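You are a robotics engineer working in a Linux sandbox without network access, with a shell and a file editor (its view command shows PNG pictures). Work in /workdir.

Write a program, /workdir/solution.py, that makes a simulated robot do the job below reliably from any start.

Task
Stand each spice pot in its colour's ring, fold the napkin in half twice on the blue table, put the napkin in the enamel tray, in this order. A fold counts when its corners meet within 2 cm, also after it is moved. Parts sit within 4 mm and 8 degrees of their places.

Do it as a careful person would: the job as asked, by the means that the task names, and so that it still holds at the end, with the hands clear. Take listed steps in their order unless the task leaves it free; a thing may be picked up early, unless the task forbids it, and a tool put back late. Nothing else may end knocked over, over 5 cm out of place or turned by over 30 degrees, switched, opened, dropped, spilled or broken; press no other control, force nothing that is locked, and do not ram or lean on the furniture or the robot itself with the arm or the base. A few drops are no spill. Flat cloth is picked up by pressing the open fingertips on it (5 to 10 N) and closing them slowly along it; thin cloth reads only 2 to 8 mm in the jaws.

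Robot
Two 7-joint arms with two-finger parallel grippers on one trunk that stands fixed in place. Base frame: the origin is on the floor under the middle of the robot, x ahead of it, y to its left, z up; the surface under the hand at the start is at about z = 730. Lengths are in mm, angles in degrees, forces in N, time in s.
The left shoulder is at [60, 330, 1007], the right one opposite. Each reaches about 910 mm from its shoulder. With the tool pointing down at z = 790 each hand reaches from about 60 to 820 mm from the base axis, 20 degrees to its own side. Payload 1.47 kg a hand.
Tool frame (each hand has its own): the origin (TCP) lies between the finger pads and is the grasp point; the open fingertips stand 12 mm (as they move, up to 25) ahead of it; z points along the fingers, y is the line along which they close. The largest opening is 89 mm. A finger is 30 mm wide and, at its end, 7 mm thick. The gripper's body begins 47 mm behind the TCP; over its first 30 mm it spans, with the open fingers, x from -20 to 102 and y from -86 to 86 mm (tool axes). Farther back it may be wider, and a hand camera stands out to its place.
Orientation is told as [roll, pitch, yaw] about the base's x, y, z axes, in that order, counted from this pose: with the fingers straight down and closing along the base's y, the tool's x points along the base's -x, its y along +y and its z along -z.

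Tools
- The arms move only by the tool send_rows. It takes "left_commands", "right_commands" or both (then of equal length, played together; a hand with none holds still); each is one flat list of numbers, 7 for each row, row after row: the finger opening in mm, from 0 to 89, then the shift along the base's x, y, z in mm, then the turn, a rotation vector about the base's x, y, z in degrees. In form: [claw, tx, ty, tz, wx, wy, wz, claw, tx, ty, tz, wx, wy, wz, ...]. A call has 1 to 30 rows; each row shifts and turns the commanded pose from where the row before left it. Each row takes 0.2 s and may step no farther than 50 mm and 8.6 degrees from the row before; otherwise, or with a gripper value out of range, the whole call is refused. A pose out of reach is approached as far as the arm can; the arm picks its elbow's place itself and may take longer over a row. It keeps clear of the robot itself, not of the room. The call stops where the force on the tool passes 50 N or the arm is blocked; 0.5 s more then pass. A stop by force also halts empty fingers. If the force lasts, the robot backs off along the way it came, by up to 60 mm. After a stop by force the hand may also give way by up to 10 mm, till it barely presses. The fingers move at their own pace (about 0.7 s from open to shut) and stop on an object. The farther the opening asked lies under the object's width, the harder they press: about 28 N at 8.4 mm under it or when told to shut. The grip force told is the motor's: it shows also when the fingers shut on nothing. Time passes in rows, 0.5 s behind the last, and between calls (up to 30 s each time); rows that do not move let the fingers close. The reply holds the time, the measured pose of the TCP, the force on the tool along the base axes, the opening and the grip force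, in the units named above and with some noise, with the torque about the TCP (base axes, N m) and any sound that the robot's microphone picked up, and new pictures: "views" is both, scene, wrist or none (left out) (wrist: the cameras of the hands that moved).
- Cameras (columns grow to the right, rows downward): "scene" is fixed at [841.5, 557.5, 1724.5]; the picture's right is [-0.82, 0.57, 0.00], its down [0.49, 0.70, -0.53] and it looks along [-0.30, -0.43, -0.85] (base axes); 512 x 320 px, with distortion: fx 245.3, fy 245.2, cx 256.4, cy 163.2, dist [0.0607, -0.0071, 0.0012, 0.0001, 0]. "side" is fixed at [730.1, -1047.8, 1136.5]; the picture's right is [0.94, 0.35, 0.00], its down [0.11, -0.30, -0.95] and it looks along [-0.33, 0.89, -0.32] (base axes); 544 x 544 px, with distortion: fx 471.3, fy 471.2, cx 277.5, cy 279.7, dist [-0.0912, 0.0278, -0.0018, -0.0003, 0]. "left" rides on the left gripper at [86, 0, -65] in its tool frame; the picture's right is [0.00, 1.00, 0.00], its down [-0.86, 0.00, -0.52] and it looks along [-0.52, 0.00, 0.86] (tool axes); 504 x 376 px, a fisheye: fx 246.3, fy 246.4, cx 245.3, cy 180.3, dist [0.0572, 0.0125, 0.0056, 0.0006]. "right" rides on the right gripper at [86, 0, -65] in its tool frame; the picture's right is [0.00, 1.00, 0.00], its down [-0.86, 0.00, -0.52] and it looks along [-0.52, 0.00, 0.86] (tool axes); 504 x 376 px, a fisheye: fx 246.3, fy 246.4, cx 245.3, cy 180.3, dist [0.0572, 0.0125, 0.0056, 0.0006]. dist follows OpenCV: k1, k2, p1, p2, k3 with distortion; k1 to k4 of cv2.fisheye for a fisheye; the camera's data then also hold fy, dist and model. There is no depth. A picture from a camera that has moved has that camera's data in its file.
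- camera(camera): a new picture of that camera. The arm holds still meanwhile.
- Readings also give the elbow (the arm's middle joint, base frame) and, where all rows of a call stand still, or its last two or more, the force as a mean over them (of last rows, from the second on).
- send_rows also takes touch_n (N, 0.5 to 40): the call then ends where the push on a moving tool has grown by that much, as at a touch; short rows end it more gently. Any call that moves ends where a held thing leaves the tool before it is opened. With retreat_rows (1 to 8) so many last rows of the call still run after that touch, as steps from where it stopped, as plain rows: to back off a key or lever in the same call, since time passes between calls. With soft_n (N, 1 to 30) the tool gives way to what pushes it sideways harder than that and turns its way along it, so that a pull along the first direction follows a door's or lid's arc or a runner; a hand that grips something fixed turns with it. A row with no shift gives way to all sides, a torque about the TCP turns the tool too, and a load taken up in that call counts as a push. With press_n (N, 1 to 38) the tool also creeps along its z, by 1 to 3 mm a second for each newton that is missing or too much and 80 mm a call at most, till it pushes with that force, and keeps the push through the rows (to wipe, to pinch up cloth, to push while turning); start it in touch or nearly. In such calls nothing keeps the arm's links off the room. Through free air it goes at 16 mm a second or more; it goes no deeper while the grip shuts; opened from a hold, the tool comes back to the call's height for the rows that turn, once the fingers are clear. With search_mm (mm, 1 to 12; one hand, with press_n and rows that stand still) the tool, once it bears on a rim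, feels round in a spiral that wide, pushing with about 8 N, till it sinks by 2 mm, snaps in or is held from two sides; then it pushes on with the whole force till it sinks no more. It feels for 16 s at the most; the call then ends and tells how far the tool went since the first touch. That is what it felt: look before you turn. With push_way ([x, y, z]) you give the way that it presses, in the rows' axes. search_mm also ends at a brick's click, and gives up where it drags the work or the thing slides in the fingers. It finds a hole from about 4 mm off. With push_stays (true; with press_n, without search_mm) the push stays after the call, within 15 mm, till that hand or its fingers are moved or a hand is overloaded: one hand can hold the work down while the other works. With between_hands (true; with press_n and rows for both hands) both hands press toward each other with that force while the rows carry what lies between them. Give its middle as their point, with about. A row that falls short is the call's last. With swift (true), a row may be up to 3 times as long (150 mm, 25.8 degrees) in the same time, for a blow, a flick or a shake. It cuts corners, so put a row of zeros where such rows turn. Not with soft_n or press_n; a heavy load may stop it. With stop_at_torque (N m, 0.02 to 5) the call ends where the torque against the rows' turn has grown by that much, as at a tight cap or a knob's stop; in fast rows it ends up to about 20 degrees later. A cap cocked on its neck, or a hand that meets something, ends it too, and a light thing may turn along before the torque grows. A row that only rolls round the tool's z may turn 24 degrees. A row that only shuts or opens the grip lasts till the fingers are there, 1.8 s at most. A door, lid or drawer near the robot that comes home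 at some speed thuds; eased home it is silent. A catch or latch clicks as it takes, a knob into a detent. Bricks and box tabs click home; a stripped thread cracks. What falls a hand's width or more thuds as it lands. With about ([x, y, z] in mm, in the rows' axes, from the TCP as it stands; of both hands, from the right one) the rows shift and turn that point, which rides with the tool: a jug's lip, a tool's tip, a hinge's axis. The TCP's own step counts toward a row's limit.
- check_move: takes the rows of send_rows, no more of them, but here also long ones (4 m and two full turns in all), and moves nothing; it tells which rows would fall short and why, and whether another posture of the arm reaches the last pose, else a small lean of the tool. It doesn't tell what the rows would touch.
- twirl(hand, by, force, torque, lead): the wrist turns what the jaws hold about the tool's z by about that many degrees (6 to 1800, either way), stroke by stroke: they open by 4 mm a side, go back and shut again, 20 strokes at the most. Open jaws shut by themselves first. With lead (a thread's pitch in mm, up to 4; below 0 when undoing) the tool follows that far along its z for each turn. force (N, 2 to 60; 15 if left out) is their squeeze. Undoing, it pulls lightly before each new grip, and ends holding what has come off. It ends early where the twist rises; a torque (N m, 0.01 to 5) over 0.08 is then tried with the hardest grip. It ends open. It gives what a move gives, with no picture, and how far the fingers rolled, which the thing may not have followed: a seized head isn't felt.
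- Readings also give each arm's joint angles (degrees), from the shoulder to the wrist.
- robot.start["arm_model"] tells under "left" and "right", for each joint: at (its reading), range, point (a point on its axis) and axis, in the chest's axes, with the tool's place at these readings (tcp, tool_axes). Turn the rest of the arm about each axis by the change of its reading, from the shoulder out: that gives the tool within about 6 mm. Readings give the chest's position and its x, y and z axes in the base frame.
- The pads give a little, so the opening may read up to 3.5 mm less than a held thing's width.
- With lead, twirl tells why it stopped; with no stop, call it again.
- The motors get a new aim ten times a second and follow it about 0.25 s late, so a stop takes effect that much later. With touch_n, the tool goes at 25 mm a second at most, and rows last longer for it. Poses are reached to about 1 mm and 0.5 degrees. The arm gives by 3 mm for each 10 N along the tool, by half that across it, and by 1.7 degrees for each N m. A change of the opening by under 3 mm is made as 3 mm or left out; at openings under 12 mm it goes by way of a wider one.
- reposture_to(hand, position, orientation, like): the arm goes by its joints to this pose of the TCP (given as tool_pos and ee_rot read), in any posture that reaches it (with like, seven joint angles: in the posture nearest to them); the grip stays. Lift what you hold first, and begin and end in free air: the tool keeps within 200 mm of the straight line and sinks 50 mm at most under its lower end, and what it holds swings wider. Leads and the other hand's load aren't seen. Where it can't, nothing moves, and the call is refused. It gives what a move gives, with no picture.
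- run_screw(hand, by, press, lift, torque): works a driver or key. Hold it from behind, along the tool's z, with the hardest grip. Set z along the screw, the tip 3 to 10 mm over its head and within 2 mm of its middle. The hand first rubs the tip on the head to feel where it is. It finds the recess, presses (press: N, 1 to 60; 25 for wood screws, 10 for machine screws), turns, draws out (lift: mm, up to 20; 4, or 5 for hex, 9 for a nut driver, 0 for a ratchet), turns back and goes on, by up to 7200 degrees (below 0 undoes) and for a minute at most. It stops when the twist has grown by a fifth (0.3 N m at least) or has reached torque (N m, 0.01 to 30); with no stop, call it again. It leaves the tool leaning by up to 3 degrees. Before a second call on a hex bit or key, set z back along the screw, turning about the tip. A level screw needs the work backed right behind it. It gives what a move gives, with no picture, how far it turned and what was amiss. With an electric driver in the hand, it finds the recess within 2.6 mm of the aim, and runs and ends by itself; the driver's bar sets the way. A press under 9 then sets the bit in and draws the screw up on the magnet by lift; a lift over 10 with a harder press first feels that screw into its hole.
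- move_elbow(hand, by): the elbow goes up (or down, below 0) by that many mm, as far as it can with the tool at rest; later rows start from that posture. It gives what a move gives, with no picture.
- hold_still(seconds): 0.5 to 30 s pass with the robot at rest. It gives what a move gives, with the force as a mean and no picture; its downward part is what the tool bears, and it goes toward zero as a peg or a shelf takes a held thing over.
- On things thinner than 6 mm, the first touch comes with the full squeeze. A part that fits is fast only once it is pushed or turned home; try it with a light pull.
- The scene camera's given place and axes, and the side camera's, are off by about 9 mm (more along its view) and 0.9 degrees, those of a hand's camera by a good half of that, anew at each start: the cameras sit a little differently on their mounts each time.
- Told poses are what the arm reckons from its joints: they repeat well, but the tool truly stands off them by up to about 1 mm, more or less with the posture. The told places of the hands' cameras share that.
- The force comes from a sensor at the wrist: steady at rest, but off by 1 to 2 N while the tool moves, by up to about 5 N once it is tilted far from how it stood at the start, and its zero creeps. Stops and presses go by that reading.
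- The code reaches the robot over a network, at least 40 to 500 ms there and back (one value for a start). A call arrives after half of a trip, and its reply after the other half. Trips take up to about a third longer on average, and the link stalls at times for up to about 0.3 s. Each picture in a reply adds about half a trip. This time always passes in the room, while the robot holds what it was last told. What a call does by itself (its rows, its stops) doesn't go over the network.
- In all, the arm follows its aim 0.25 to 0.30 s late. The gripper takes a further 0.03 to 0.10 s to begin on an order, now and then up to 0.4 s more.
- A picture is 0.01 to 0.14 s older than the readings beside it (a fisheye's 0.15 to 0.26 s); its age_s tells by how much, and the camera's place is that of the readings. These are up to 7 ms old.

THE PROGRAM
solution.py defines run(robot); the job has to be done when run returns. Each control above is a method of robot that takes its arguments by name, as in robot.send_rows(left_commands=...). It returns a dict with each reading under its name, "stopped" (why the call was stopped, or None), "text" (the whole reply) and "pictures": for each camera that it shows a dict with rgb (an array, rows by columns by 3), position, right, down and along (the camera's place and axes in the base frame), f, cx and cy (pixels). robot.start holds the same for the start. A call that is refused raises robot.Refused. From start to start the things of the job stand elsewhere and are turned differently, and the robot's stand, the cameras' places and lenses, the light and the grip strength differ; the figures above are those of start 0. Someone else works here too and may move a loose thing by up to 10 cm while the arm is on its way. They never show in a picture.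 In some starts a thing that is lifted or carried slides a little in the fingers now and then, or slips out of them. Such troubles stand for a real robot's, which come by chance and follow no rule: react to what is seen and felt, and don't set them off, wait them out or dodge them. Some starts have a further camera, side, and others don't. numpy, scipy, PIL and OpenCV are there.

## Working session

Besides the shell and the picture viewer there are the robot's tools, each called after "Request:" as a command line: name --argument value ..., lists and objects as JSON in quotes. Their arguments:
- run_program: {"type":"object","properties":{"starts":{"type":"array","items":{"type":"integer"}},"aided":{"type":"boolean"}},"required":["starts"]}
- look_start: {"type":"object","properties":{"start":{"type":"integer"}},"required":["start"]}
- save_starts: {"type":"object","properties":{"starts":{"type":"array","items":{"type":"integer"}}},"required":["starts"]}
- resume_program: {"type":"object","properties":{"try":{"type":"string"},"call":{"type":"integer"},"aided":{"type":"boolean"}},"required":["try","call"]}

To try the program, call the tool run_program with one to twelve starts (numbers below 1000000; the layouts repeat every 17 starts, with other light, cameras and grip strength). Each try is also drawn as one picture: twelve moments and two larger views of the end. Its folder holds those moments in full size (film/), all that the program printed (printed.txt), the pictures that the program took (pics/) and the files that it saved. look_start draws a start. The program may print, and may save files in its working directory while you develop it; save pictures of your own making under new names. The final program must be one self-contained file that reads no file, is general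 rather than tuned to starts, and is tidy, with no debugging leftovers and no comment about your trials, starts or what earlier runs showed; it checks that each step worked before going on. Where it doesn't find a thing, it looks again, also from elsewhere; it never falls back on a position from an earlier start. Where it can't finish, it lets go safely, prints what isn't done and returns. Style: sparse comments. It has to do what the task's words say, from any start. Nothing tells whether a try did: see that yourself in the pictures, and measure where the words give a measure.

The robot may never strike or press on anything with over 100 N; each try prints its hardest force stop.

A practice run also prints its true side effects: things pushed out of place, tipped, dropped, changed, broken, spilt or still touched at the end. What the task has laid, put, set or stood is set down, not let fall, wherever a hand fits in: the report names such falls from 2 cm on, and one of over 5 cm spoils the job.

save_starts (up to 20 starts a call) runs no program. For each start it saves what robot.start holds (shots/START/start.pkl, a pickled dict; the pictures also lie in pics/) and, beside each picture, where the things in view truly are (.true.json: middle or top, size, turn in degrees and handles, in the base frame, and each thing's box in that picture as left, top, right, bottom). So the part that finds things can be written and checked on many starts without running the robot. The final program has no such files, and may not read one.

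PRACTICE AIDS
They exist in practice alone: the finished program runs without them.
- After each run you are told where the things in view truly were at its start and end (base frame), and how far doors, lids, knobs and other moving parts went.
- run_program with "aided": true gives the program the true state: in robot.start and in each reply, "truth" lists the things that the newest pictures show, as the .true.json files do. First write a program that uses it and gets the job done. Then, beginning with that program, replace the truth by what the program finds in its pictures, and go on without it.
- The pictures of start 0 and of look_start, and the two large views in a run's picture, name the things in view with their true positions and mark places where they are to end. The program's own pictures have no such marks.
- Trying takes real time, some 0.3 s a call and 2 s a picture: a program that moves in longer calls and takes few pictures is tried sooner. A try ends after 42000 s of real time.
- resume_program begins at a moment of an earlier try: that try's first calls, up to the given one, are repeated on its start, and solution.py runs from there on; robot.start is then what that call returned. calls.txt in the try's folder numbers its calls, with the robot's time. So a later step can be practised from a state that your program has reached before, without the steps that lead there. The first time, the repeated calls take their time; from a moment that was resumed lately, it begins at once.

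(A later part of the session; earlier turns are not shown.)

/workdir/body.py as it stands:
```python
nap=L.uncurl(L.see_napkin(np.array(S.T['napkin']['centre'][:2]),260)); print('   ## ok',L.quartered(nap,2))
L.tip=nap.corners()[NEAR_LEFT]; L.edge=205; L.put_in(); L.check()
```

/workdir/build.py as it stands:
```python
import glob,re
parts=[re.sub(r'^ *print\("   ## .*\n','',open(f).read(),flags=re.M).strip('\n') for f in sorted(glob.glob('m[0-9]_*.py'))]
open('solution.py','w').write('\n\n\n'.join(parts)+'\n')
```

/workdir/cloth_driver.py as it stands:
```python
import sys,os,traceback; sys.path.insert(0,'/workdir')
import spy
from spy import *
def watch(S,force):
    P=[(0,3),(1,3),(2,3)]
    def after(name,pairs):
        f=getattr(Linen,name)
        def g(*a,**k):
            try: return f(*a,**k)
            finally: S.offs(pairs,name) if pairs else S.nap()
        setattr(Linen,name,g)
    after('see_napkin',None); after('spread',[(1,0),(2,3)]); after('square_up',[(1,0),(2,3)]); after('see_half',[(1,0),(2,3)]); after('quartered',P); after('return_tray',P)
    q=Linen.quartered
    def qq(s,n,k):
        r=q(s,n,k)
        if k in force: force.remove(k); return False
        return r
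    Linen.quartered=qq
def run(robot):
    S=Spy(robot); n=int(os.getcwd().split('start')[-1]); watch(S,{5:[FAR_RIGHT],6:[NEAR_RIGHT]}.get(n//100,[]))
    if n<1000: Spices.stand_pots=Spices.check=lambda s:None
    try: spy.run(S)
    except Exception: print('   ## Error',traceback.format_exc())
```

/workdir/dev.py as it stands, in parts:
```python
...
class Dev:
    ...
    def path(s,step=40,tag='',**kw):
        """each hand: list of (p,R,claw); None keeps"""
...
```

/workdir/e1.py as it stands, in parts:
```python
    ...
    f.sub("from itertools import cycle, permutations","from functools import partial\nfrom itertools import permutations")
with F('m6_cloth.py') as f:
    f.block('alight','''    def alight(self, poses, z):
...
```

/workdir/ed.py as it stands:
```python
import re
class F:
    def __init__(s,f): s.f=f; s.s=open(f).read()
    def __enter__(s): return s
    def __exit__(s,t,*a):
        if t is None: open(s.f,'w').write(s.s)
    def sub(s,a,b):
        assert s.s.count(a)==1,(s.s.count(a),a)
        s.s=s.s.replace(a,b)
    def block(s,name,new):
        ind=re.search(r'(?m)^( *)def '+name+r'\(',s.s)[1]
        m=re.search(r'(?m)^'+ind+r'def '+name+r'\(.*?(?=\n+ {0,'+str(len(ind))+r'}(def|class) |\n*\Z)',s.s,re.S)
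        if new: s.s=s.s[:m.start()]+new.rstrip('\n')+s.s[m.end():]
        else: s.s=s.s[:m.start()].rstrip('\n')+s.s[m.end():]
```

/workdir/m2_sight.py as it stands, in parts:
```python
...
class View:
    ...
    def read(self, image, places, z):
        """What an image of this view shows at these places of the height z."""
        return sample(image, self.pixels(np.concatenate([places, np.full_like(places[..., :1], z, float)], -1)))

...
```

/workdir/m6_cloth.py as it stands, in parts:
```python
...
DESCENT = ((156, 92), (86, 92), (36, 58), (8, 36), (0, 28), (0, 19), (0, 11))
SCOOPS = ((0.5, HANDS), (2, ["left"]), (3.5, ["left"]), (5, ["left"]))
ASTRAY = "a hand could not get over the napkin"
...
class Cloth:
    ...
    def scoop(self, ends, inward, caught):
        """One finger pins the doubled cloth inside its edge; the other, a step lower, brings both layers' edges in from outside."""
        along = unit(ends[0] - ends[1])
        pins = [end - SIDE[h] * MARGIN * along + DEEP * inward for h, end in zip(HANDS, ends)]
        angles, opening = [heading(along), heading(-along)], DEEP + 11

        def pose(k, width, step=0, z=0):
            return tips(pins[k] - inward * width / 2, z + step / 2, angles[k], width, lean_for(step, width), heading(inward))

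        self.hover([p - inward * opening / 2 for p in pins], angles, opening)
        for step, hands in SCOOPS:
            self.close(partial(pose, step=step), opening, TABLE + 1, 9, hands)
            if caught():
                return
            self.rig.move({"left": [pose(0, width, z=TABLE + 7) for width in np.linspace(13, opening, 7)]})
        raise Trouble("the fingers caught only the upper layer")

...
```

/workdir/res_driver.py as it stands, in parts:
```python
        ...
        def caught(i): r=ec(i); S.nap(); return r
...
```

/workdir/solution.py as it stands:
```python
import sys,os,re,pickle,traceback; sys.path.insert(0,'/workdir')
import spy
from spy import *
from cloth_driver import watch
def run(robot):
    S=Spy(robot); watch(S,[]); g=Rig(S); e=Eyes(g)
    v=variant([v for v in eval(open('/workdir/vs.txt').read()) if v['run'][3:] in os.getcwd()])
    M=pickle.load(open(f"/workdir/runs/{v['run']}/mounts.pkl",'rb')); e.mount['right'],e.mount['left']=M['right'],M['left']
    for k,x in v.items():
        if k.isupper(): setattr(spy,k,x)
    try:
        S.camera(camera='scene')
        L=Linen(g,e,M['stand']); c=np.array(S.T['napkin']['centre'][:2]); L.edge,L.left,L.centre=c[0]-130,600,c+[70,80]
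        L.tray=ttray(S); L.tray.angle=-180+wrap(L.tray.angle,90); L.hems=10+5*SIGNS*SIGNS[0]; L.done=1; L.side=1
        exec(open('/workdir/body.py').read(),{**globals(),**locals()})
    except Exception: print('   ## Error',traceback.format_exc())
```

```bash
cd /workdir && cat m5_linen.py
```

```text
NAPKIN, PITCH, STRIPE = 340, 40, 10
TRAY, RIM, TRAY_FLOOR = 118, TABLE + 24, TABLE + 4


class Tray:
    """Its middle, and the heading from the wall that the left hand takes toward that middle."""

    def __init__(self, centre, angle):
        self.centre, self.angle = np.asarray(centre, float), angle

    def toward(self, direction):
        return way(heading(direction) - wrap(heading(direction) - self.angle, 90))

    def handle(self, z, opening=None):
        return at(self.centre - (TRAY - 1.5) * way(self.angle), z), facing(self.angle + 90), opening

    def inset(self, places):
        """How far inside the walls these places lie."""
        return TRAY - np.abs((places - self.centre) @ np.array([way(self.angle), way(self.angle + 90)]).T).max(-1)

    def rim(self):
        """Points on the straight parts of the rim's outer edge, and their outward normals."""
        normals = np.repeat(way(self.angle + 90 * np.arange(4)).T, 11, 0)
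        return self.centre + TRAY * normals + np.tile(np.linspace(-95, 95, 11), 4)[:, None] * across(normals.T).T, normals


def find_tray(view, guess, reach):
    """The tray within `reach` of the guess, or None."""
    places = guess.centre + grid(reach + 180, 3)
    tint, seen = view.read(view.tint, places, RIM), view.sees(places, RIM)
    warmth = tint[..., 0] - tint[..., 1]
    pale = np.float32(np.where(seen, (warmth > 0.2) & (warmth < 0.55), 0.5))
    best, offsets = (0, None), grid(175, 3)
    for angle in guess.angle + np.arange(-45, 45, 3):
        inset = Tray([0, 0], angle).inset(offsets)
        bands = [np.float32(abs(inset - depth) < 4) for depth in (5, -6)]
        fit = np.prod([cv2.filter2D(m, -1, band / band.sum())[60:-60, 60:-60] for m, band in zip((pale, 1 - pale), bands)], 0)
        if fit.max() > best[0]:
            best = fit.max(), Tray(places[60:-60, 60:-60].reshape(-1, 2)[fit.argmax()], angle)
    print("   ## tray fit", round(float(best[0]), 2))
    return settle_tray(view, best[1]) if best[0] > 0.45 else None


def settle_tray(view, tray):
    steps = np.arange(-6, 6.1, 0.5)
    for _ in range(2):
        points, normals = tray.rim()
        tint = view.read(view.tint, points[:, None] + normals[:, None] * steps[:, None], RIM)
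        warm = np.clip((tint[..., 0] - tint[..., 1] - 0.1) / 0.2, 0, 1)
        edges = points + normals * (12 * warm.mean(1) - 6)[:, None]
        clear = np.maximum(warm[:, 0] - warm[:, -1], 0) * view.sees(points, RIM)
        start = np.r_[tray.centre, tray.angle, 0]
        misses = lambda p: np.r_[(Tray(p[:2], p[2]).inset(edges) - p[3]) * clear, (p - start) * [0.1, 0.1, 0.1, 2]]
        pose = least_squares(misses, start, loss="cauchy").x
        tray = Tray(pose[:2], pose[2])
    return tray


def find_napkin(view, middle, reach, allowed, z=TABLE + 2, warmth=0.24, least=2000):
    """The napkin at the `allowed` places round `middle`, as if it lay at the height z; or None."""
    places = middle + grid(reach, 1)
    tint, seen = view.read(view.tint, places, z), view.sees(places, z)
    possible = seen & allowed(places) & (abs(tint[..., 1] + 0.1) < 0.3)
    red = ndi.binary_opening(possible & (tint[..., 0] > 0.58), iterations=2)
    cloth = possible & (tint[..., 0] - tint[..., 1] > warmth) & (ndi.distance_transform_edt(~red) < 32)
    cloth |= ndi.binary_closing(red, iterations=7)
    labels, _ = ndi.label(ndi.binary_opening(cloth, iterations=2))
    counts = np.bincount(labels[red], minlength=2)[1:]
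    return Napkin(places, tint[..., 0], ndi.binary_fill_holes(labels == 1 + counts.argmax()), seen) if counts.max() > least else None


class Napkin:
    """What a view shows of the napkin, on a grid of millimetres."""

    def __init__(self, places, red, mask, seen):
        self.places, self.red, self.mask = places, red, mask
        self.area, self.middle = mask.sum() / NAPKIN ** 2, places[mask].mean(0)
        self.whole = ndi.binary_erosion(seen, iterations=3)[mask].all()
        line = max(cv2.findContours(np.uint8(mask), cv2.RETR_EXTERNAL, cv2.CHAIN_APPROX_NONE)[0], key=len)[:, 0]
        self.outline = places[line[:, 1], line[:, 0]]

    def covers(self, places):
        return sample(np.float32(self.mask), (places - self.places[0, 0])[..., ::-1])

    def extreme(self, direction):
        reach = self.outline @ unit(direction)
        return np.average(self.outline, 0, np.exp(reach - reach.max())) + 2.5 * unit(direction)

    def corners(self):
        """Near left, far left, far right, near right."""
        angle = wrap(cv2.minAreaRect(np.float32(self.outline))[2], 90)
        return np.array([self.extreme(way(angle + a)) for a in (135, 45, -45, -135)])

    def stripes(self, spot, angle, spread=20):
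        """Clarity and wave vector of the stripes round `spot` that follow each other about along `angle`, and a point on one."""
        near = self.mask & (np.linalg.norm(self.places - spot, axis=-1) < 48)
        offsets, red = (self.places[near] - spot)[::3], self.red[near][::3]
        weights = np.exp(-(offsets ** 2).sum(1) / (2 * 26 ** 2))
        white = np.average(red, 0, weights) - red
        waves = np.array([way(angle + a) / pitch for a in range(-spread, spread + 1, 2) for pitch in range(PITCH - 5, PITCH + 3)])
        sums = np.exp(2j * np.pi * waves @ offsets.T) @ (weights * white) / np.sqrt(weights @ white ** 2 * weights.sum())
        k = np.abs(sums).argmax()
        return abs(sums[k]), waves[k], spot + waves[k] * np.angle(sums[k]) / (2 * np.pi * waves[k] @ waves[k])

    def parting(self, inward, hems, likely):
        """How far lower layers stand out beyond the top layer's corner, and whether that corner needs stroking out.

        The top layer's checks are followed into the corner, from which both ways `inward` lead;
        `hems` say how far from its edges the first stripes lie, `likely` which of the repeating answers holds."""
        tip = self.extreme(-inward.sum(0))
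        spot, rim = tip + 62 * inward.sum(0), self.outline[np.linalg.norm(self.outline - tip, axis=1) < 30]
        near = ndi.binary_erosion(self.mask, iterations=2) & (np.linalg.norm(self.places - tip, axis=-1) < 125)
        places, red = self.places[near][::5], self.red[near][::5]
        red = np.interp(red, np.percentile(red, [15, 85]), [0, 1])
        _, waves, points = map(np.array, zip(*(self.stripes(spot, heading(d)) for d in inward)))

        def weave(places, bend):
            a, b = ((places - spot) / 45).T
            return (PITCH * (places @ waves.T - (waves * points).sum(1)) + hems
                    + np.stack([a ** 0, a, b, a * a, a * b, b * b], -1) @ bend.reshape(6, 2))

        def misfit(bend):
            beside = np.abs(wrap(weave(places, bend) - hems, PITCH)) - STRIPE / 2 - 0.7
            return (0.5 + 0.5 * np.tanh(beside / 2.5)).prod(1) - red

        bend = np.zeros(12)
        for margin in (38, 28, 18, 10, 4, 4):
            bend[:2] -= PITCH * np.round((weave(rim, bend).min(0) + likely) / PITCH)
            used = (weave(places, bend).min(1) > margin) & (weave(places, bend).max(1) < 76 + margin)
            bend = least_squares(lambda b: np.r_[misfit(b)[used], 0.3 * b[2:]], bend).x
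        wrong = used & (np.abs(misfit(bend)) > 0.5)
        broken = max((wrong & border).sum() / max((used & border).sum(), 1) for border in weave(places, bend).T < 38)
        beyond = -weave(rim, bend).min(0)
        print("   ## parting", beyond, round(100 * broken, 1))
        return PITCH if broken > 0.07 else norm(beyond), broken > 0.012 or not -4 < beyond[1] < 18

    def sides(self):
        """Left, far, right, near."""
        corners = self.corners()
        return np.linalg.norm(corners - np.roll(corners, -1, 0), axis=1)

    def flat(self):
        return self.area > 0.92 and self.sides().min() > NAPKIN - 28

    def points(self):
        """The outline's sharp points, each with how much it looks like one of the napkin's own corners."""
        found, patch = [], grid(40, 4).reshape(-1, 2)
        patch = patch[np.linalg.norm(patch, axis=1) < 42]
        tips = [self.extreme(d) for d in circle(36)]
        for point in sorted(tips, key=lambda p: self.covers(p + patch).mean()):
            if all(norm(point - other) > 60 for _, other in found):
                cloth = self.covers(point + patch)
                inward = unit(cloth @ patch)
                sides = [self.stripes(point + 45 * inward, heading(inward) + a, 30) for a in (-45, 45)]
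                wedge = np.all([patch @ wave > 0 for _, wave, _ in sides], 0)
                overlap = (wedge * cloth).sum() / np.maximum(wedge, cloth).sum()
                found.append((overlap * min(sides[0][0], sides[1][0], 0.38) / 0.38, point))
        return found

    def hold(self, corner, inward):
        """The place and closing direction nearest to a corner at which both fingers stand on the cloth."""
        spots, choices = corner + grid(66, 2).reshape(-1, 2), []
        for twist in (0, -12, 12, -25, 25, -40, 40):
            closing = way(heading(inward) + twist)
            fingers = [[side * depth * closing + w * across(closing) for depth in (23, 31) for w in (-10, 0, 10)] for side in (-1, 1)]
            cover = self.covers(spots[:, None] + np.reshape(fingers, (-1, 2))).mean(1)
            cost = np.linalg.norm(spots - corner, axis=1) + abs(twist) / 4 + 150 * (1 - cover)
            choices.append((cost.min(), spots[cost.argmin()], closing))
        return min(choices, key=lambda choice: choice[0])[1:]
```

```bash
cd /workdir && python3 - <<'E'
from ed import F
with F('m6_cloth.py') as f:
    f.sub('SCOOPS = ((0.5, HANDS), (2, ["left"]), (3.5, ["left"]), (5, ["left"]))','SCOOPS = ((0.5, HANDS, 1.8), (2, ["left"], 1.8), (3.5, ["left"], 0), (5, ["left"], 0))')
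    f.sub('for step, hands in SCOOPS:','for step, hands, thinnest in SCOOPS:')
    f.sub('            if caught():\n','            if self.rig.gap("left") > thinnest and caught():\n')
E
cat > probe.py <<'E'
import sys; sys.path.insert(0,'/workdir')
import spy
def run(robot):
    print(open('/workdir/q.txt').read()[:20])
E
cp probe.py solution.py
```

```text
(no output)
```

Request:
resume_program --try "146_start2012" --call 1

```text
start 2012: the program ran to its end; ended at 5 s after 0 calls; force stops 0; side effects: none; picture: runs/168_start2012/film.png
truly, at the start (base frame, mm): spice stand middle [494.0, -321.0, 743.0], turned 5.0 degrees; salt pot middle [272.0, -456.0, 758.0], turned -80.0 degrees; pepper pot middle [495.0, -532.0, 758.0], turned 64.0 degrees; chilli pot middle [408.0, -513.0, 758.0], turned 58.0 degrees; turmeric pot middle [505.0, -459.0, 758.0], turned 19.0 degrees; coriander pot middle [735.0, -555.0, 758.0], turned 35.0 degrees; cumin pot middle [642.0, -549.0, 758.0], turned -63.0 degrees; ginger pot middle [464.0, -597.0, 758.0], turned 33.0 degrees; cloves pot middle [565.0, -655.0, 758.0], turned 108.0 degrees; napkin middle [565.0, 315.0, 749.0], its own corners [[544.0, 436.0, 735.0], [416.0, 271.0, 735.0], [561.0, 183.0, 735.0], [699.0, 355.0, 735.0]], 39% lying open; blue table top [640.0, -55.0, 730.0], turned -90.0 degrees; linen tray top [566.0, 313.0, 734.0], turned -121.0 degrees; enamel tray middle [566.0, 313.0, 742.0], turned -121.0 degrees; yellow t-shirt middle [730.0, -47.0, 763.0], its own corners (two of the hem, then the upper outer ends) [[677.0, -126.0, 732.0], [657.0, 49.0, 735.0], [725.0, 20.0, 731.0], [733.0, -69.0, 731.0]], the middle of its top edge [747.0, 17.0, 732.0], 18% lying open
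truly, at the end (base frame, mm): spice stand middle [494.0, -321.0, 743.0], turned 5.0 degrees; salt pot middle [272.0, -456.0, 758.0], turned -80.0 degrees; pepper pot middle [495.0, -532.0, 758.0], turned 64.0 degrees; chilli pot middle [408.0, -513.0, 758.0], turned 58.0 degrees; turmeric pot middle [505.0, -459.0, 758.0], turned 19.0 degrees; coriander pot middle [735.0, -555.0, 758.0], turned 35.0 degrees; cumin pot middle [642.0, -549.0, 758.0], turned -63.0 degrees; ginger pot middle [464.0, -597.0, 758.0], turned 33.0 degrees; cloves pot middle [565.0, -655.0, 758.0], turned 108.0 degrees; napkin middle [565.0, 315.0, 749.0], its own corners [[544.0, 436.0, 735.0], [416.0, 271.0, 735.0], [561.0, 183.0, 735.0], [699.0, 355.0, 735.0]], 39% lying open; blue table top [640.0, -55.0, 730.0], turned -90.0 degrees; linen tray top [566.0, 313.0, 734.0], turned -121.0 degrees; enamel tray middle [566.0, 313.0, 742.0], turned -121.0 degrees
9
```

```bash
cd /workdir && python3 build.py && python3 -m py_compile solution.py && cp solution.py sol_169.py && grep -c '##' solution.py; wc -l solution.py; nproc
```

```text
0
1680 solution.py
2
```

Request:
run_program --starts '[2024,2025,2026,2027,2028,2029,2030,2031,2032,2033,2034,2035]'

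```text
start 2024: the program ran to its end; ended at 989 s after 520 calls; force stops 0; side effects: none; picture: runs/169_start2024/film.png
truly, at the start (base frame, mm): spice stand middle [430.0, -190.0, 743.0], turned -162.0 degrees; salt pot middle [369.0, -513.0, 758.0], turned 169.0 degrees; pepper pot middle [512.0, -602.0, 758.0], turned 67.0 degrees; chilli pot middle [677.0, -535.0, 758.0], turned 113.0 degrees; turmeric pot middle [590.0, -491.0, 758.0], turned 59.0 degrees; coriander pot middle [648.0, -642.0, 758.0], turned 180.0 degrees; cumin pot middle [545.0, -371.0, 758.0], turned -108.0 degrees; ginger pot middle [601.0, -375.0, 758.0], turned 157.0 degrees; cloves pot middle [387.0, -441.0, 758.0], turned -31.0 degrees; napkin middle [481.0, 248.0, 749.0], its own corners [[373.0, 306.0, 735.0], [423.0, 103.0, 735.0], [582.0, 163.0, 735.0], [532.0, 378.0, 735.0]], 39% lying open; blue table top [640.0, -55.0, 730.0], turned -90.0 degrees; linen tray top [484.0, 248.0, 734.0], turned -69.0 degrees; enamel tray middle [484.0, 248.0, 742.0], turned -69.0 degrees; yellow t-shirt middle [730.0, -47.0, 763.0], its own corners (two of the hem, then the upper outer ends) [[677.0, -126.0, 732.0], [657.0, 49.0, 735.0], [725.0, 20.0, 731.0], [733.0, -69.0, 731.0]], the middle of its top edge [747.0, 17.0, 732.0], 18% lying open; folded teal t-shirt middle [778.0, -362.0, 761.0], turned -89.0 degrees; folded teal t-shirt middle [789.0, -369.0, 740.0], turned -91.0 degrees
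truly, at the end (base frame, mm): spice stand middle [430.0, -190.0, 743.0], turned -162.0 degrees; salt pot middle [380.0, -207.0, 770.0], turned -53.0 degrees; pepper pot middle [411.0, -240.0, 770.0], turned 78.0 degrees; chilli pot middle [458.0, -236.0, 770.0], turned 162.0 degrees; turmeric pot middle [484.0, -198.0, 770.0], turned 165.0 degrees; coriander pot middle [469.0, -152.0, 770.0], turned -151.0 degrees; cumin pot middle [424.0, -136.0, 770.0], turned -98.0 degrees; ginger pot middle [385.0, -159.0, 770.0], turned -143.0 degrees; cloves pot middle [431.0, -190.0, 770.0], turned 10.0 degrees; napkin middle [477.0, 244.0, 739.0], its own corners [[583.0, 200.0, 741.0], [581.0, 196.0, 739.0], [578.0, 194.0, 739.0], [578.0, 197.0, 735.0]], 26% lying open; blue table top [640.0, -55.0, 730.0], turned -90.0 degrees; linen tray top [484.0, 246.0, 734.0], turned -70.0 degrees; enamel tray middle [484.0, 246.0, 742.0], turned -70.0 degrees
truly, parts that move: door lever turns from 0 (shut) to 40 (open) degrees: -0 at the start, -0 to -0 on the way, -0 at the end
Trouble: a pot was lost on its way
Done.

start 2025: the program ran to its end; ended at 705 s after 404 calls; force stops 0; side effects: none; picture: runs/169_start2025/film.png
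truly, at the start (base frame, mm): spice stand middle [514.0, -298.0, 743.0], turned 176.0 degrees; salt pot middle [367.0, -503.0, 758.0], turned -76.0 degrees; pepper pot middle [532.0, -655.0, 758.0], turned 164.0 degrees; chilli pot middle [541.0, -731.0, 758.0], turned -15.0 degrees; turmeric pot middle [614.0, -700.0, 758.0], turned -127.0 degrees; coriander pot middle [454.0, -649.0, 758.0], turned 37.0 degrees; cumin pot middle [535.0, -518.0, 758.0], turned -99.0 degrees; ginger pot middle [603.0, -558.0, 758.0], turned 146.0 degrees; cloves pot middle [541.0, -454.0, 758.0], turned 142.0 degrees; napkin middle [522.0, 131.0, 749.0], its own corners [[462.0, 237.0, 735.0], [395.0, 40.0, 735.0], [561.0, 4.0, 735.0], [635.0, 212.0, 735.0]], 39% lying open; blue table top [640.0, -155.0, 730.0], turned -90.0 degrees; linen tray top [524.0, 129.0, 734.0], turned -102.0 degrees; enamel tray middle [524.0, 129.0, 742.0], turned -102.0 degrees; folded teal t-shirt middle [778.0, -462.0, 761.0], turned -89.0 degrees; folded teal t-shirt middle [789.0, -469.0, 740.0], turned -91.0 degrees; yellow t-shirt middle [730.0, -147.0, 763.0], its own corners (two of the hem, then the upper outer ends) [[677.0, -226.0, 732.0], [657.0, -51.0, 735.0], [725.0, -80.0, 731.0], [733.0, -169.0, 731.0]], the middle of its top edge [747.0, -83.0, 732.0], 18% lying open
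truly, at the end (base frame, mm): spice stand middle [514.0, -298.0, 743.0], turned 176.0 degrees; salt pot middle [460.0, -295.0, 770.0], turned 39.0 degrees; pepper pot middle [477.0, -337.0, 770.0], turned 155.0 degrees; chilli pot middle [522.0, -351.0, 770.0], turned 33.0 degrees; turmeric pot middle [560.0, -324.0, 770.0], turned -34.0 degrees; coriander pot middle [565.0, -278.0, 770.0], turned 7.0 degrees; cumin pot middle [531.0, -247.0, 770.0], turned -95.0 degrees; ginger pot middle [484.0, -253.0, 770.0], turned -157.0 degrees; cloves pot middle [514.0, -298.0, 770.0], turned -155.0 degrees; napkin middle [534.0, 140.0, 739.0], its own corners [[607.0, 54.0, 742.0], [602.0, 51.0, 738.0], [606.0, 49.0, 738.0], [609.0, 59.0, 735.0]], 26% lying open; blue table top [640.0, -155.0, 730.0], turned -90.0 degrees; linen tray top [524.0, 127.0, 734.0], turned -102.0 degrees; enamel tray middle [524.0, 127.0, 742.0], turned -102.0 degrees; door lever middle [-41.0, 632.0, 1021.0], turned to -0.0 degrees (shut 0.0, open 40.0)
truly, parts that move: door lever turns from 0 (shut) to 40 (open) degrees: -0 at the start, -0 to -0 on the way, -0 at the end
Trouble: the napkin slipped from the fingers
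Done.

start 2026: the program ran to its end; ended at 827 s after 483 calls; force stops 0; side effects: none; picture: runs/169_start2026/film.png
truly, at the start (base frame, mm): spice stand middle [390.0, -183.0, 743.0], turned 6.0 degrees; salt pot middle [488.0, -391.0, 758.0], turned -141.0 degrees; pepper pot middle [768.0, -523.0, 758.0], turned 43.0 degrees; chilli pot middle [565.0, -371.0, 758.0], turned 77.0 degrees; turmeric pot middle [519.0, -450.0, 758.0], turned -23.0 degrees; coriander pot middle [756.0, -445.0, 758.0], turned 155.0 degrees; cumin pot middle [599.0, -298.0, 758.0], turned 87.0 degrees; ginger pot middle [693.0, -508.0, 758.0], turned -118.0 degrees; cloves pot middle [334.0, -470.0, 758.0], turned 138.0 degrees; napkin middle [630.0, 366.0, 749.0], its own corners [[510.0, 392.0, 735.0], [613.0, 211.0, 735.0], [750.0, 311.0, 735.0], [644.0, 505.0, 735.0]], 40% lying open; blue table top [640.0, 45.0, 730.0], turned -90.0 degrees; linen tray top [632.0, 366.0, 734.0], turned -53.0 degrees; inner sleeve middle [470.0, -665.0, 767.0], turned 0.0 degrees; flame spreader middle [455.0, -760.0, 743.0], turned 0.0 degrees; outer sleeve middle [580.0, -695.0, 764.0], turned 0.0 degrees; filler cap middle [480.0, -840.0, 740.0], turned 0.0 degrees
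truly, at the end (base frame, mm): spice stand middle [387.0, -178.0, 743.0], turned 7.0 degrees; salt pot middle [440.0, -173.0, 770.0], turned 1.0 degrees; pepper pot middle [416.0, -133.0, 770.0], turned 27.0 degrees; chilli pot middle [369.0, -126.0, 770.0], turned 101.0 degrees; turmeric pot middle [335.0, -160.0, 770.0], turned 62.0 degrees; coriander pot middle [342.0, -207.0, 770.0], turned -159.0 degrees; cumin pot middle [379.0, -232.0, 770.0], turned 75.0 degrees; ginger pot middle [425.0, -216.0, 770.0], turned -57.0 degrees; cloves pot middle [386.0, -177.0, 770.0], turned -170.0 degrees; napkin middle [621.0, 376.0, 743.0], its own corners [[740.0, 353.0, 737.0], [534.0, 421.0, 735.0], [754.0, 353.0, 735.0], [751.0, 362.0, 736.0]], 27% lying open; blue table top [640.0, 45.0, 730.0], turned -90.0 degrees; linen tray top [633.0, 367.0, 734.0], turned -54.0 degrees; inner sleeve middle [470.0, -665.0, 767.0], turned 0.0 degrees; enamel tray middle [633.0, 367.0, 742.0], turned -54.0 degrees
Trouble: a pot was lost on its way
Trouble: the napkin slipped from the fingers
Done.

start 2027: the program ran to its end; ended at 676 s after 378 calls; force stops 0; side effects: none; picture: runs/169_start2027/film.png
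truly, at the start (base frame, mm): spice stand middle [520.0, -180.0, 743.0], turned -102.0 degrees; salt pot middle [390.0, -400.0, 758.0], turned -60.0 degrees; pepper pot middle [666.0, -608.0, 758.0], turned 136.0 degrees; chilli pot middle [706.0, -662.0, 758.0], turned -178.0 degrees; turmeric pot middle [277.0, -411.0, 758.0], turned 178.0 degrees; coriander pot middle [477.0, -438.0, 758.0], turned -130.0 degrees; cumin pot middle [597.0, -519.0, 758.0], turned 158.0 degrees; ginger pot middle [571.0, -632.0, 758.0], turned -41.0 degrees; cloves pot middle [288.0, -592.0, 758.0], turned 51.0 degrees; napkin middle [491.0, 373.0, 749.0], its own corners [[404.0, 459.0, 735.0], [394.0, 251.0, 735.0], [563.0, 262.0, 735.0], [578.0, 482.0, 735.0]], 39% lying open; blue table top [640.0, -55.0, 730.0], turned -90.0 degrees; linen tray top [493.0, 372.0, 734.0], turned -86.0 degrees; yellow t-shirt middle [730.0, -47.0, 763.0], its own corners (two of the hem, then the upper outer ends) [[677.0, -126.0, 732.0], [657.0, 49.0, 735.0], [725.0, 20.0, 731.0], [733.0, -69.0, 731.0]], the middle of its top edge [747.0, 17.0, 732.0], 18% lying open; enamel tray middle [493.0, 372.0, 742.0], turned -86.0 degrees
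truly, at the end (base frame, mm): spice stand middle [520.0, -180.0, 743.0], turned -102.0 degrees; salt pot middle [509.0, -233.0, 770.0], turned -60.0 degrees; pepper pot middle [554.0, -222.0, 770.0], turned -160.0 degrees; chilli pot middle [574.0, -180.0, 770.0], turned -15.0 degrees; turmeric pot middle [553.0, -136.0, 770.0], turned 161.0 degrees; coriander pot middle [506.0, -127.0, 770.0], turned -102.0 degrees; cumin pot middle [470.0, -157.0, 770.0], turned -117.0 degrees; ginger pot middle [471.0, -204.0, 770.0], turned -73.0 degrees; cloves pot middle [519.0, -179.0, 770.0], turned 117.0 degrees; napkin middle [494.0, 382.0, 740.0], its own corners [[587.0, 312.0, 735.0], [581.0, 307.0, 736.0], [581.0, 308.0, 735.0], [583.0, 320.0, 735.0]], 24% lying open; blue table top [640.0, -55.0, 730.0], turned -90.0 degrees; linen tray top [493.0, 370.0, 734.0], turned -87.0 degrees; enamel tray middle [493.0, 370.0, 742.0], turned -87.0 degrees
Done.

start 2028: the program ran to its end; ended at 634 s after 360 calls; force stops 0; side effects: none; picture: runs/169_start2028/film.png
truly, at the start (base frame, mm): spice stand middle [548.0, -306.0, 743.0], turned -89.0 degrees; salt pot middle [447.0, -472.0, 758.0], turned 93.0 degrees; pepper pot middle [526.0, -462.0, 758.0], turned -37.0 degrees; chilli pot middle [431.0, -278.0, 758.0], turned -115.0 degrees; turmeric pot middle [618.0, -467.0, 758.0], turned 65.0 degrees; coriander pot middle [743.0, -465.0, 758.0], turned -32.0 degrees; cumin pot middle [463.0, -546.0, 758.0], turned -77.0 degrees; ginger pot middle [567.0, -519.0, 758.0], turned -179.0 degrees; cloves pot middle [350.0, -302.0, 758.0], turned 116.0 degrees; napkin middle [679.0, 411.0, 749.0], its own corners [[565.0, 458.0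, 735.0], [634.0, 261.0, 735.0], [787.0, 335.0, 735.0], [718.0, 545.0, 735.0]], 39% lying open; blue table top [640.0, 45.0, 730.0], turned -90.0 degrees; linen tray top [681.0, 411.0, 734.0], turned -64.0 degrees
truly, at the end (base frame, mm): spice stand middle [548.0, -306.0, 743.0], turned -89.0 degrees; salt pot middle [549.0, -360.0, 770.0], turned 114.0 degrees; pepper pot middle [591.0, -339.0, 770.0], turned 31.0 degrees; chilli pot middle [601.0, -293.0, 770.0], turned 161.0 degrees; turmeric pot middle [570.0, -256.0, 770.0], turned 55.0 degrees; coriander pot middle [523.0, -259.0, 770.0], turned 6.0 degrees; cumin pot middle [495.0, -295.0, 770.0], turned 31.0 degrees; ginger pot middle [506.0, -340.0, 770.0], turned 151.0 degrees; cloves pot middle [547.0, -306.0, 770.0], turned 113.0 degrees; napkin middle [676.0, 420.0, 741.0], its own corners [[788.0, 384.0, 739.0], [782.0, 376.0, 736.0], [783.0, 377.0, 736.0], [778.0, 388.0, 735.0]], 24% lying open; blue table top [640.0, 45.0, 730.0], turned -90.0 degrees; linen tray top [681.0, 409.0, 734.0], turned -64.0 degrees; inner sleeve middle [470.0, -665.0, 767.0], turned 0.0 degrees; enamel tray middle [681.0, 409.0, 742.0], turned -64.0 degrees
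Done.

start 2029: the program ran to its end; ended at 704 s after 366 calls; force stops 0; side effects: none; picture: runs/169_start2029/film.png
truly, at the start (base frame, mm): spice stand middle [494.0, -321.0, 743.0], turned 5.0 degrees; salt pot middle [272.0, -456.0, 758.0], turned -80.0 degrees; pepper pot middle [495.0, -532.0, 758.0], turned 64.0 degrees; chilli pot middle [408.0, -513.0, 758.0], turned 58.0 degrees; turmeric pot middle [505.0, -459.0, 758.0], turned 19.0 degrees; coriander pot middle [735.0, -555.0, 758.0], turned 35.0 degrees; cumin pot middle [642.0, -549.0, 758.0], turned -63.0 degrees; ginger pot middle [464.0, -597.0, 758.0], turned 33.0 degrees; cloves pot middle [565.0, -655.0, 758.0], turned 108.0 degrees; napkin middle [565.0, 315.0, 749.0], its own corners [[544.0, 436.0, 735.0], [416.0, 271.0, 735.0], [561.0, 183.0, 735.0], [699.0, 355.0, 735.0]], 39% lying open; blue table top [640.0, -55.0, 730.0], turned -90.0 degrees; linen tray top [566.0, 313.0, 734.0], turned -121.0 degrees; enamel tray middle [566.0, 313.0, 742.0], turned -121.0 degrees; yellow t-shirt middle [730.0, -47.0, 763.0], its own corners (two of the hem, then the upper outer ends) [[677.0, -126.0, 732.0], [657.0, 49.0, 735.0], [725.0, 20.0, 731.0], [733.0, -69.0, 731.0]], the middle of its top edge [747.0, 17.0, 732.0], 18% lying open; folded teal t-shirt middle [778.0, -362.0, 761.0], turned -89.0 degrees; folded teal t-shirt middle [789.0, -369.0, 740.0], turned -91.0 degrees
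truly, at the end (base frame, mm): spice stand middle [494.0, -321.0, 743.0], turned 5.0 degrees; salt pot middle [548.0, -316.0, 770.0], turned -135.0 degrees; pepper pot middle [523.0, -276.0, 770.0], turned 55.0 degrees; chilli pot middle [478.0, -270.0, 770.0], turned 102.0 degrees; turmeric pot middle [443.0, -302.0, 770.0], turned 104.0 degrees; coriander pot middle [448.0, -349.0, 770.0], turned -6.0 degrees; cumin pot middle [487.0, -374.0, 770.0], turned -51.0 degrees; ginger pot middle [531.0, -360.0, 770.0], turned 110.0 degrees; cloves pot middle [494.0, -321.0, 770.0], turned 171.0 degrees; napkin middle [572.0, 315.0, 739.0], its own corners [[639.0, 219.0, 735.0], [622.0, 213.0, 737.0], [613.0, 210.0, 735.0], [618.0, 215.0, 735.0]], 27% lying open; blue table top [640.0, -55.0, 730.0], turned -90.0 degrees; linen tray top [566.0, 313.0, 734.0], turned -122.0 degrees; enamel tray middle [566.0, 313.0, 742.0], turned -122.0 degrees
truly, parts that move: door lever turns from 0 (shut) to 40 (open) degrees: -0 at the start, -0 to -0 on the way, -0 at the end
Done.

start 2030: the program ran to its end; ended at 658 s after 381 calls; force stops 0; side effects: none; picture: runs/169_start2030/film.png
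truly, at the start (base frame, mm): spice stand middle [459.0, -118.0, 743.0], turned -97.0 degrees; salt pot middle [438.0, -324.0, 758.0], turned 22.0 degrees; pepper pot middle [553.0, -307.0, 758.0], turned 10.0 degrees; chilli pot middle [723.0, -448.0, 758.0], turned 121.0 degrees; turmeric pot middle [671.0, -358.0, 758.0], turned -178.0 degrees; coriander pot middle [652.0, -162.0, 758.0], turned 10.0 degrees; cumin pot middle [539.0, -538.0, 758.0], turned -17.0 degrees; ginger pot middle [630.0, -477.0, 758.0], turned -89.0 degrees; cloves pot middle [334.0, -482.0, 758.0], turned 154.0 degrees; napkin middle [679.0, 401.0, 749.0], its own corners [[594.0, 489.0, 735.0], [580.0, 281.0, 735.0], [749.0, 288.0, 735.0], [768.0, 509.0, 735.0]], 39% lying open; blue table top [690.0, 45.0, 730.0], turned -90.0 degrees; linen tray top [682.0, 400.0, 734.0], turned -87.0 degrees; enamel tray middle [682.0, 400.0, 742.0], turned -87.0 degrees; folded teal t-shirt middle [828.0, -262.0, 761.0], turned -89.0 degrees; yellow t-shirt middle [780.0, 53.0, 763.0], its own corners (two of the hem, then the upper outer ends) [[727.0, -26.0, 732.0], [707.0, 149.0, 735.0], [775.0, 120.0, 731.0], [783.0, 31.0, 731.0]], the middle of its top edge [797.0, 117.0, 732.0], 18% lying open
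truly, at the end (base frame, mm): spice stand middle [458.0, -120.0, 743.0], turned -96.0 degrees; salt pot middle [453.0, -173.0, 770.0], turned 15.0 degrees; pepper pot middle [496.0, -159.0, 770.0], turned 54.0 degrees; chilli pot middle [512.0, -113.0, 770.0], turned -133.0 degrees; turmeric pot middle [486.0, -74.0, 770.0], turned 154.0 degrees; coriander pot middle [441.0, -70.0, 770.0], turned 12.0 degrees; cumin pot middle [407.0, -104.0, 770.0], turned 79.0 degrees; ginger pot middle [413.0, -151.0, 770.0], turned -131.0 degrees; cloves pot middle [459.0, -122.0, 770.0], turned -148.0 degrees; napkin middle [676.0, 402.0, 739.0], its own corners [[767.0, 328.0, 735.0], [758.0, 319.0, 735.0], [751.0, 317.0, 735.0], [753.0, 324.0, 735.0]], 26% lying open; blue table top [690.0, 45.0, 730.0], turned -90.0 degrees; linen tray top [681.0, 398.0, 734.0], turned -87.0 degrees; inner sleeve middle [520.0, -665.0, 767.0], turned 0.0 degrees; enamel tray middle [681.0, 398.0, 742.0], turned -87.0 degrees
Done.

start 2031: the program ran to its end; ended at 594 s after 345 calls; force stops 0; side effects: none; picture: runs/169_start2031/film.png
truly, at the start (base frame, mm): spice stand middle [463.0, -309.0, 743.0], turned 7.0 degrees; salt pot middle [652.0, -610.0, 758.0], turned -149.0 degrees; pepper pot middle [482.0, -529.0, 758.0], turned -37.0 degrees; chilli pot middle [557.0, -586.0, 758.0], turned 148.0 degrees; turmeric pot middle [560.0, -439.0, 758.0], turned -60.0 degrees; coriander pot middle [583.0, -658.0, 758.0], turned 180.0 degrees; cumin pot middle [417.0, -495.0, 758.0], turned -132.0 degrees; ginger pot middle [371.0, -621.0, 758.0], turned 168.0 degrees; cloves pot middle [270.0, -444.0, 758.0], turned 153.0 degrees; napkin middle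 [588.0, 308.0, 749.0], its own corners [[506.0, 398.0, 735.0], [484.0, 191.0, 735.0], [654.0, 193.0, 735.0], [681.0, 412.0, 735.0]], 39% lying open; blue table top [640.0, -105.0, 730.0], turned -90.0 degrees; linen tray top [590.0, 306.0, 734.0], turned -89.0 degrees; enamel tray middle [590.0, 306.0, 742.0], turned -89.0 degrees; yellow t-shirt middle [730.0, -97.0, 763.0], its own corners (two of the hem, then the upper outer ends) [[677.0, -176.0, 732.0], [657.0, -1.0, 735.0], [725.0, -30.0, 731.0], [733.0, -119.0, 731.0]], the middle of its top edge [747.0, -33.0, 732.0], 18% lying open
truly, at the end (base frame, mm): spice stand middle [463.0, -309.0, 743.0], turned 7.0 degrees; salt pot middle [516.0, -303.0, 770.0], turned 155.0 degrees; pepper pot middle [490.0, -263.0, 770.0], turned -43.0 degrees; chilli pot middle [444.0, -258.0, 770.0], turned -165.0 degrees; turmeric pot middle [412.0, -291.0, 770.0], turned 24.0 degrees; coriander pot middle [417.0, -338.0, 770.0], turned 156.0 degrees; cumin pot middle [458.0, -364.0, 770.0], turned -113.0 degrees; ginger pot middle [502.0, -348.0, 770.0], turned -103.0 degrees; cloves pot middle [462.0, -309.0, 770.0], turned -175.0 degrees; napkin middle [596.0, 314.0, 740.0], its own corners [[687.0, 238.0, 737.0], [685.0, 243.0, 736.0], [682.0, 242.0, 735.0], [685.0, 251.0, 735.0]], 24% lying open; blue table top [640.0, -105.0, 730.0], turned -90.0 degrees; linen tray top [591.0, 305.0, 734.0], turned -89.0 degrees; enamel tray middle [591.0, 305.0, 742.0], turned -89.0 degrees
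truly, parts that move: door lever turns from 0 (shut) to 40 (open) degrees: -0 at the start, -0 to -0 on the way, -0 at the end
Done.

start 2032: the program ran to its end; ended at 1221 s after 580 calls; force stops 1, the hardest at 65 N; side effects: none; picture: runs/169_start2032/film.png
truly, at the start (base frame, mm): spice stand middle [365.0, -83.0, 743.0], turned -75.0 degrees; salt pot middle [629.0, -449.0, 758.0], turned 20.0 degrees; pepper pot middle [495.0, -322.0, 758.0], turned -151.0 degrees; chilli pot middle [564.0, -317.0, 758.0], turned -179.0 degrees; turmeric pot middle [564.0, -450.0, 758.0], turned -147.0 degrees; coriander pot middle [709.0, -468.0, 758.0], turned 117.0 degrees; cumin pot middle [386.0, -358.0, 758.0], turned 105.0 degrees; ginger pot middle [588.0, -542.0, 758.0], turned -155.0 degrees; cloves pot middle [785.0, -541.0, 758.0], turned -26.0 degrees; napkin middle [664.0, 390.0, 749.0], its own corners [[614.0, 502.0, 735.0], [529.0, 312.0, 735.0], [691.0, 260.0, 735.0], [785.0, 460.0, 735.0]], 39% lying open; blue table top [640.0, 45.0, 730.0], turned -90.0 degrees; linen tray top [666.0, 388.0, 734.0], turned -107.0 degrees; yellow t-shirt middle [730.0, 53.0, 763.0], its own corners (two of the hem, then the upper outer ends) [[677.0, -26.0, 732.0], [657.0, 149.0, 735.0], [725.0, 120.0, 731.0], [733.0, 31.0, 731.0]], the middle of its top edge [747.0, 117.0, 732.0], 18% lying open; enamel tray middle [666.0, 388.0, 742.0], turned -107.0 degrees
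truly, at the end (base frame, mm): spice stand middle [364.0, -122.0, 743.0], turned -77.0 degrees; salt pot middle [376.0, -175.0, 770.0], turned 44.0 degrees; pepper pot middle [412.0, -145.0, 770.0], turned -87.0 degrees; chilli pot middle [413.0, -98.0, 770.0], turned -85.0 degrees; turmeric pot middle [375.0, -70.0, 770.0], turned -146.0 degrees; coriander pot middle [330.0, -81.0, 770.0], turned 165.0 degrees; cumin pot middle [310.0, -123.0, 770.0], turned -161.0 degrees; ginger pot middle [329.0, -165.0, 770.0], turned -171.0 degrees; cloves pot middle [363.0, -122.0, 770.0], turned 28.0 degrees; napkin middle [660.0, 394.0, 740.0], its own corners [[713.0, 288.0, 735.0], [707.0, 291.0, 735.0], [714.0, 292.0, 735.0], [717.0, 302.0, 735.0]], 24% lying open; blue table top [640.0, 45.0, 730.0], turned -90.0 degrees; linen tray top [664.0, 388.0, 734.0], turned -107.0 degrees; inner sleeve middle [470.0, -665.0, 767.0], turned 0.0 degrees; enamel tray middle [664.0, 388.0, 742.0], turned -107.0 degrees
Trouble: a pot was lost on its way
Trouble: a pinch caught no cloth
Trouble: the napkin does not lie flat
Done.

start 2033: the program ran to its end; ended at 801 s after 443 calls; force stops 0; side effects: none; picture: runs/169_start2033/film.png
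truly, at the start (base frame, mm): spice stand middle [487.0, -155.0, 743.0], turned 67.0 degrees; salt pot middle [493.0, -525.0, 758.0], turned -35.0 degrees; pepper pot middle [563.0, -297.0, 758.0], turned -160.0 degrees; chilli pot middle [433.0, -417.0, 758.0], turned 91.0 degrees; turmeric pot middle [613.0, -416.0, 758.0], turned 52.0 degrees; coriander pot middle [672.0, -536.0, 758.0], turned 140.0 degrees; cumin pot middle [825.0, -444.0, 758.0], turned -40.0 degrees; ginger pot middle [737.0, -421.0, 758.0], turned 19.0 degrees; cloves pot middle [504.0, -387.0, 758.0], turned -124.0 degrees; napkin middle [450.0, 314.0, 749.0], its own corners [[403.0, 427.0, 735.0], [314.0, 239.0, 735.0], [474.0, 184.0, 735.0], [573.0, 381.0, 735.0]], 39% lying open; blue table top [640.0, 45.0, 730.0], turned -90.0 degrees; linen tray top [452.0, 312.0, 734.0], turned -109.0 degrees; enamel tray middle [452.0, 312.0, 742.0], turned -109.0 degrees; folded teal t-shirt middle [778.0, -262.0, 761.0], turned -89.0 degrees; folded teal t-shirt middle [789.0, -269.0, 740.0], turned -91.0 degrees; yellow t-shirt middle [730.0, 53.0, 763.0], its own corners (two of the hem, then the upper outer ends) [[677.0, -26.0, 732.0], [657.0, 149.0, 735.0], [725.0, 120.0, 731.0], [733.0, 31.0, 731.0]], the middle of its top edge [747.0, 117.0, 732.0], 18% lying open
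truly, at the end (base frame, mm): spice stand middle [487.0, -155.0, 743.0], turned 67.0 degrees; salt pot middle [507.0, -105.0, 770.0], turned -34.0 degrees; pepper pot middle [461.0, -109.0, 770.0], turned 160.0 degrees; chilli pot middle [434.0, -146.0, 770.0], turned -177.0 degrees; turmeric pot middle [445.0, -190.0, 770.0], turned 11.0 degrees; coriander pot middle [488.0, -210.0, 770.0], turned 160.0 degrees; cumin pot middle [530.0, -188.0, 770.0], turned 25.0 degrees; ginger pot middle [540.0, -141.0, 770.0], turned 132.0 degrees; cloves pot middle [486.0, -156.0, 770.0], turned -94.0 degrees; napkin middle [444.0, 315.0, 740.0], its own corners [[502.0, 216.0, 737.0], [489.0, 206.0, 736.0], [481.0, 210.0, 735.0], [486.0, 214.0, 735.0]], 26% lying open; blue table top [640.0, 45.0, 730.0], turned -90.0 degrees; linen tray top [452.0, 310.0, 734.0], turned -109.0 degrees; enamel tray middle [452.0, 310.0, 742.0], turned -109.0 degrees; inner sleeve middle [470.0, -665.0, 767.0], turned 0.0 degrees
Trouble: a pot was lost on its way
Done.

start 2034: the program ran to its end; ended at 649 s after 361 calls; force stops 0; side effects: none; picture: runs/169_start2034/film.png
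truly, at the start (base frame, mm): spice stand middle [595.0, -375.0, 743.0], turned -90.0 degrees; salt pot middle [752.0, -620.0, 758.0], turned -123.0 degrees; pepper pot middle [365.0, -244.0, 758.0], turned -104.0 degrees; chilli pot middle [606.0, -520.0, 758.0], turned 17.0 degrees; turmeric pot middle [734.0, -553.0, 758.0], turned 53.0 degrees; coriander pot middle [649.0, -611.0, 758.0], turned 162.0 degrees; cumin pot middle [360.0, -448.0, 758.0], turned 61.0 degrees; ginger pot middle [509.0, -485.0, 758.0], turned 86.0 degrees; cloves pot middle [585.0, -646.0, 758.0], turned 98.0 degrees; napkin middle [527.0, 268.0, 749.0], its own corners [[471.0, 377.0, 735.0], [397.0, 182.0, 735.0], [561.0, 140.0, 735.0], [643.0, 345.0, 735.0]], 39% lying open; blue table top [690.0, -55.0, 730.0], turned -90.0 degrees; linen tray top [529.0, 266.0, 734.0], turned -104.0 degrees; inner sleeve middle [520.0, -765.0, 767.0], turned 0.0 degrees; enamel tray middle [529.0, 266.0, 742.0], turned -104.0 degrees
truly, at the end (base frame, mm): spice stand middle [595.0, -375.0, 743.0], turned -90.0 degrees; salt pot middle [596.0, -429.0, 770.0], turned -100.0 degrees; pepper pot middle [638.0, -407.0, 770.0], turned -69.0 degrees; chilli pot middle [648.0, -362.0, 770.0], turned -41.0 degrees; turmeric pot middle [618.0, -326.0, 770.0], turned 45.0 degrees; coriander pot middle [572.0, -326.0, 770.0], turned -147.0 degrees; cumin pot middle [543.0, -363.0, 770.0], turned 159.0 degrees; ginger pot middle [554.0, -409.0, 770.0], turned 52.0 degrees; cloves pot middle [594.0, -376.0, 770.0], turned 126.0 degrees; napkin middle [519.0, 268.0, 741.0], its own corners [[571.0, 171.0, 738.0], [565.0, 164.0, 736.0], [561.0, 163.0, 735.0], [563.0, 167.0, 735.0]], 25% lying open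; blue table top [690.0, -55.0, 730.0], turned -90.0 degrees; linen tray top [530.0, 265.0, 734.0], turned -104.0 degrees; enamel tray middle [530.0, 265.0, 742.0], turned -104.0 degrees
Done.

start 2035: the program ran to its end; ended at 825 s after 428 calls; force stops 0; side effects: none; picture: runs/169_start2035/film.png
truly, at the start (base frame, mm): spice stand middle [512.0, -254.0, 743.0], turned 102.0 degrees; salt pot middle [549.0, -406.0, 758.0], turned 82.0 degrees; pepper pot middle [543.0, -460.0, 758.0], turned 177.0 degrees; chilli pot middle [603.0, -410.0, 758.0], turned 174.0 degrees; turmeric pot middle [553.0, -550.0, 758.0], turned 121.0 degrees; coriander pot middle [692.0, -162.0, 758.0], turned -168.0 degrees; cumin pot middle [686.0, -345.0, 758.0], turned 179.0 degrees; ginger pot middle [694.0, -509.0, 758.0], turned 121.0 degrees; cloves pot middle [712.0, -441.0, 758.0], turned 38.0 degrees; napkin middle [657.0, 420.0, 749.0], its own corners [[624.0, 538.0, 735.0], [513.0, 362.0, 735.0], [665.0, 288.0, 735.0], [787.0, 473.0, 735.0]], 39% lying open; blue table top [740.0, 45.0, 730.0], turned -90.0 degrees; linen tray top [659.0, 418.0, 734.0], turned -116.0 degrees
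truly, at the end (base frame, mm): spice stand middle [512.0, -254.0, 743.0], turned 102.0 degrees; salt pot middle [501.0, -202.0, 770.0], turned 93.0 degrees; pepper pot middle [463.0, -231.0, 770.0], turned -114.0 degrees; chilli pot middle [462.0, -278.0, 770.0], turned 119.0 degrees; turmeric pot middle [499.0, -307.0, 770.0], turned 176.0 degrees; coriander pot middle [545.0, -297.0, 770.0], turned -146.0 degrees; cumin pot middle [566.0, -255.0, 770.0], turned -90.0 degrees; ginger pot middle [546.0, -214.0, 770.0], turned 97.0 degrees; cloves pot middle [512.0, -255.0, 770.0], turned 58.0 degrees; napkin middle [661.0, 426.0, 738.0], its own corners [[719.0, 327.0, 741.0], [711.0, 322.0, 736.0], [704.0, 321.0, 736.0], [703.0, 329.0, 735.0]], 26% lying open; blue table top [740.0, 45.0, 730.0], turned -90.0 degrees; linen tray top [659.0, 419.0, 734.0], turned -116.0 degrees; enamel tray middle [659.0, 419.0, 742.0], turned -116.0 degrees; inner sleeve middle [570.0, -665.0, 767.0], turned 0.0 degrees
Trouble: a pot was lost on its way
Done.
```

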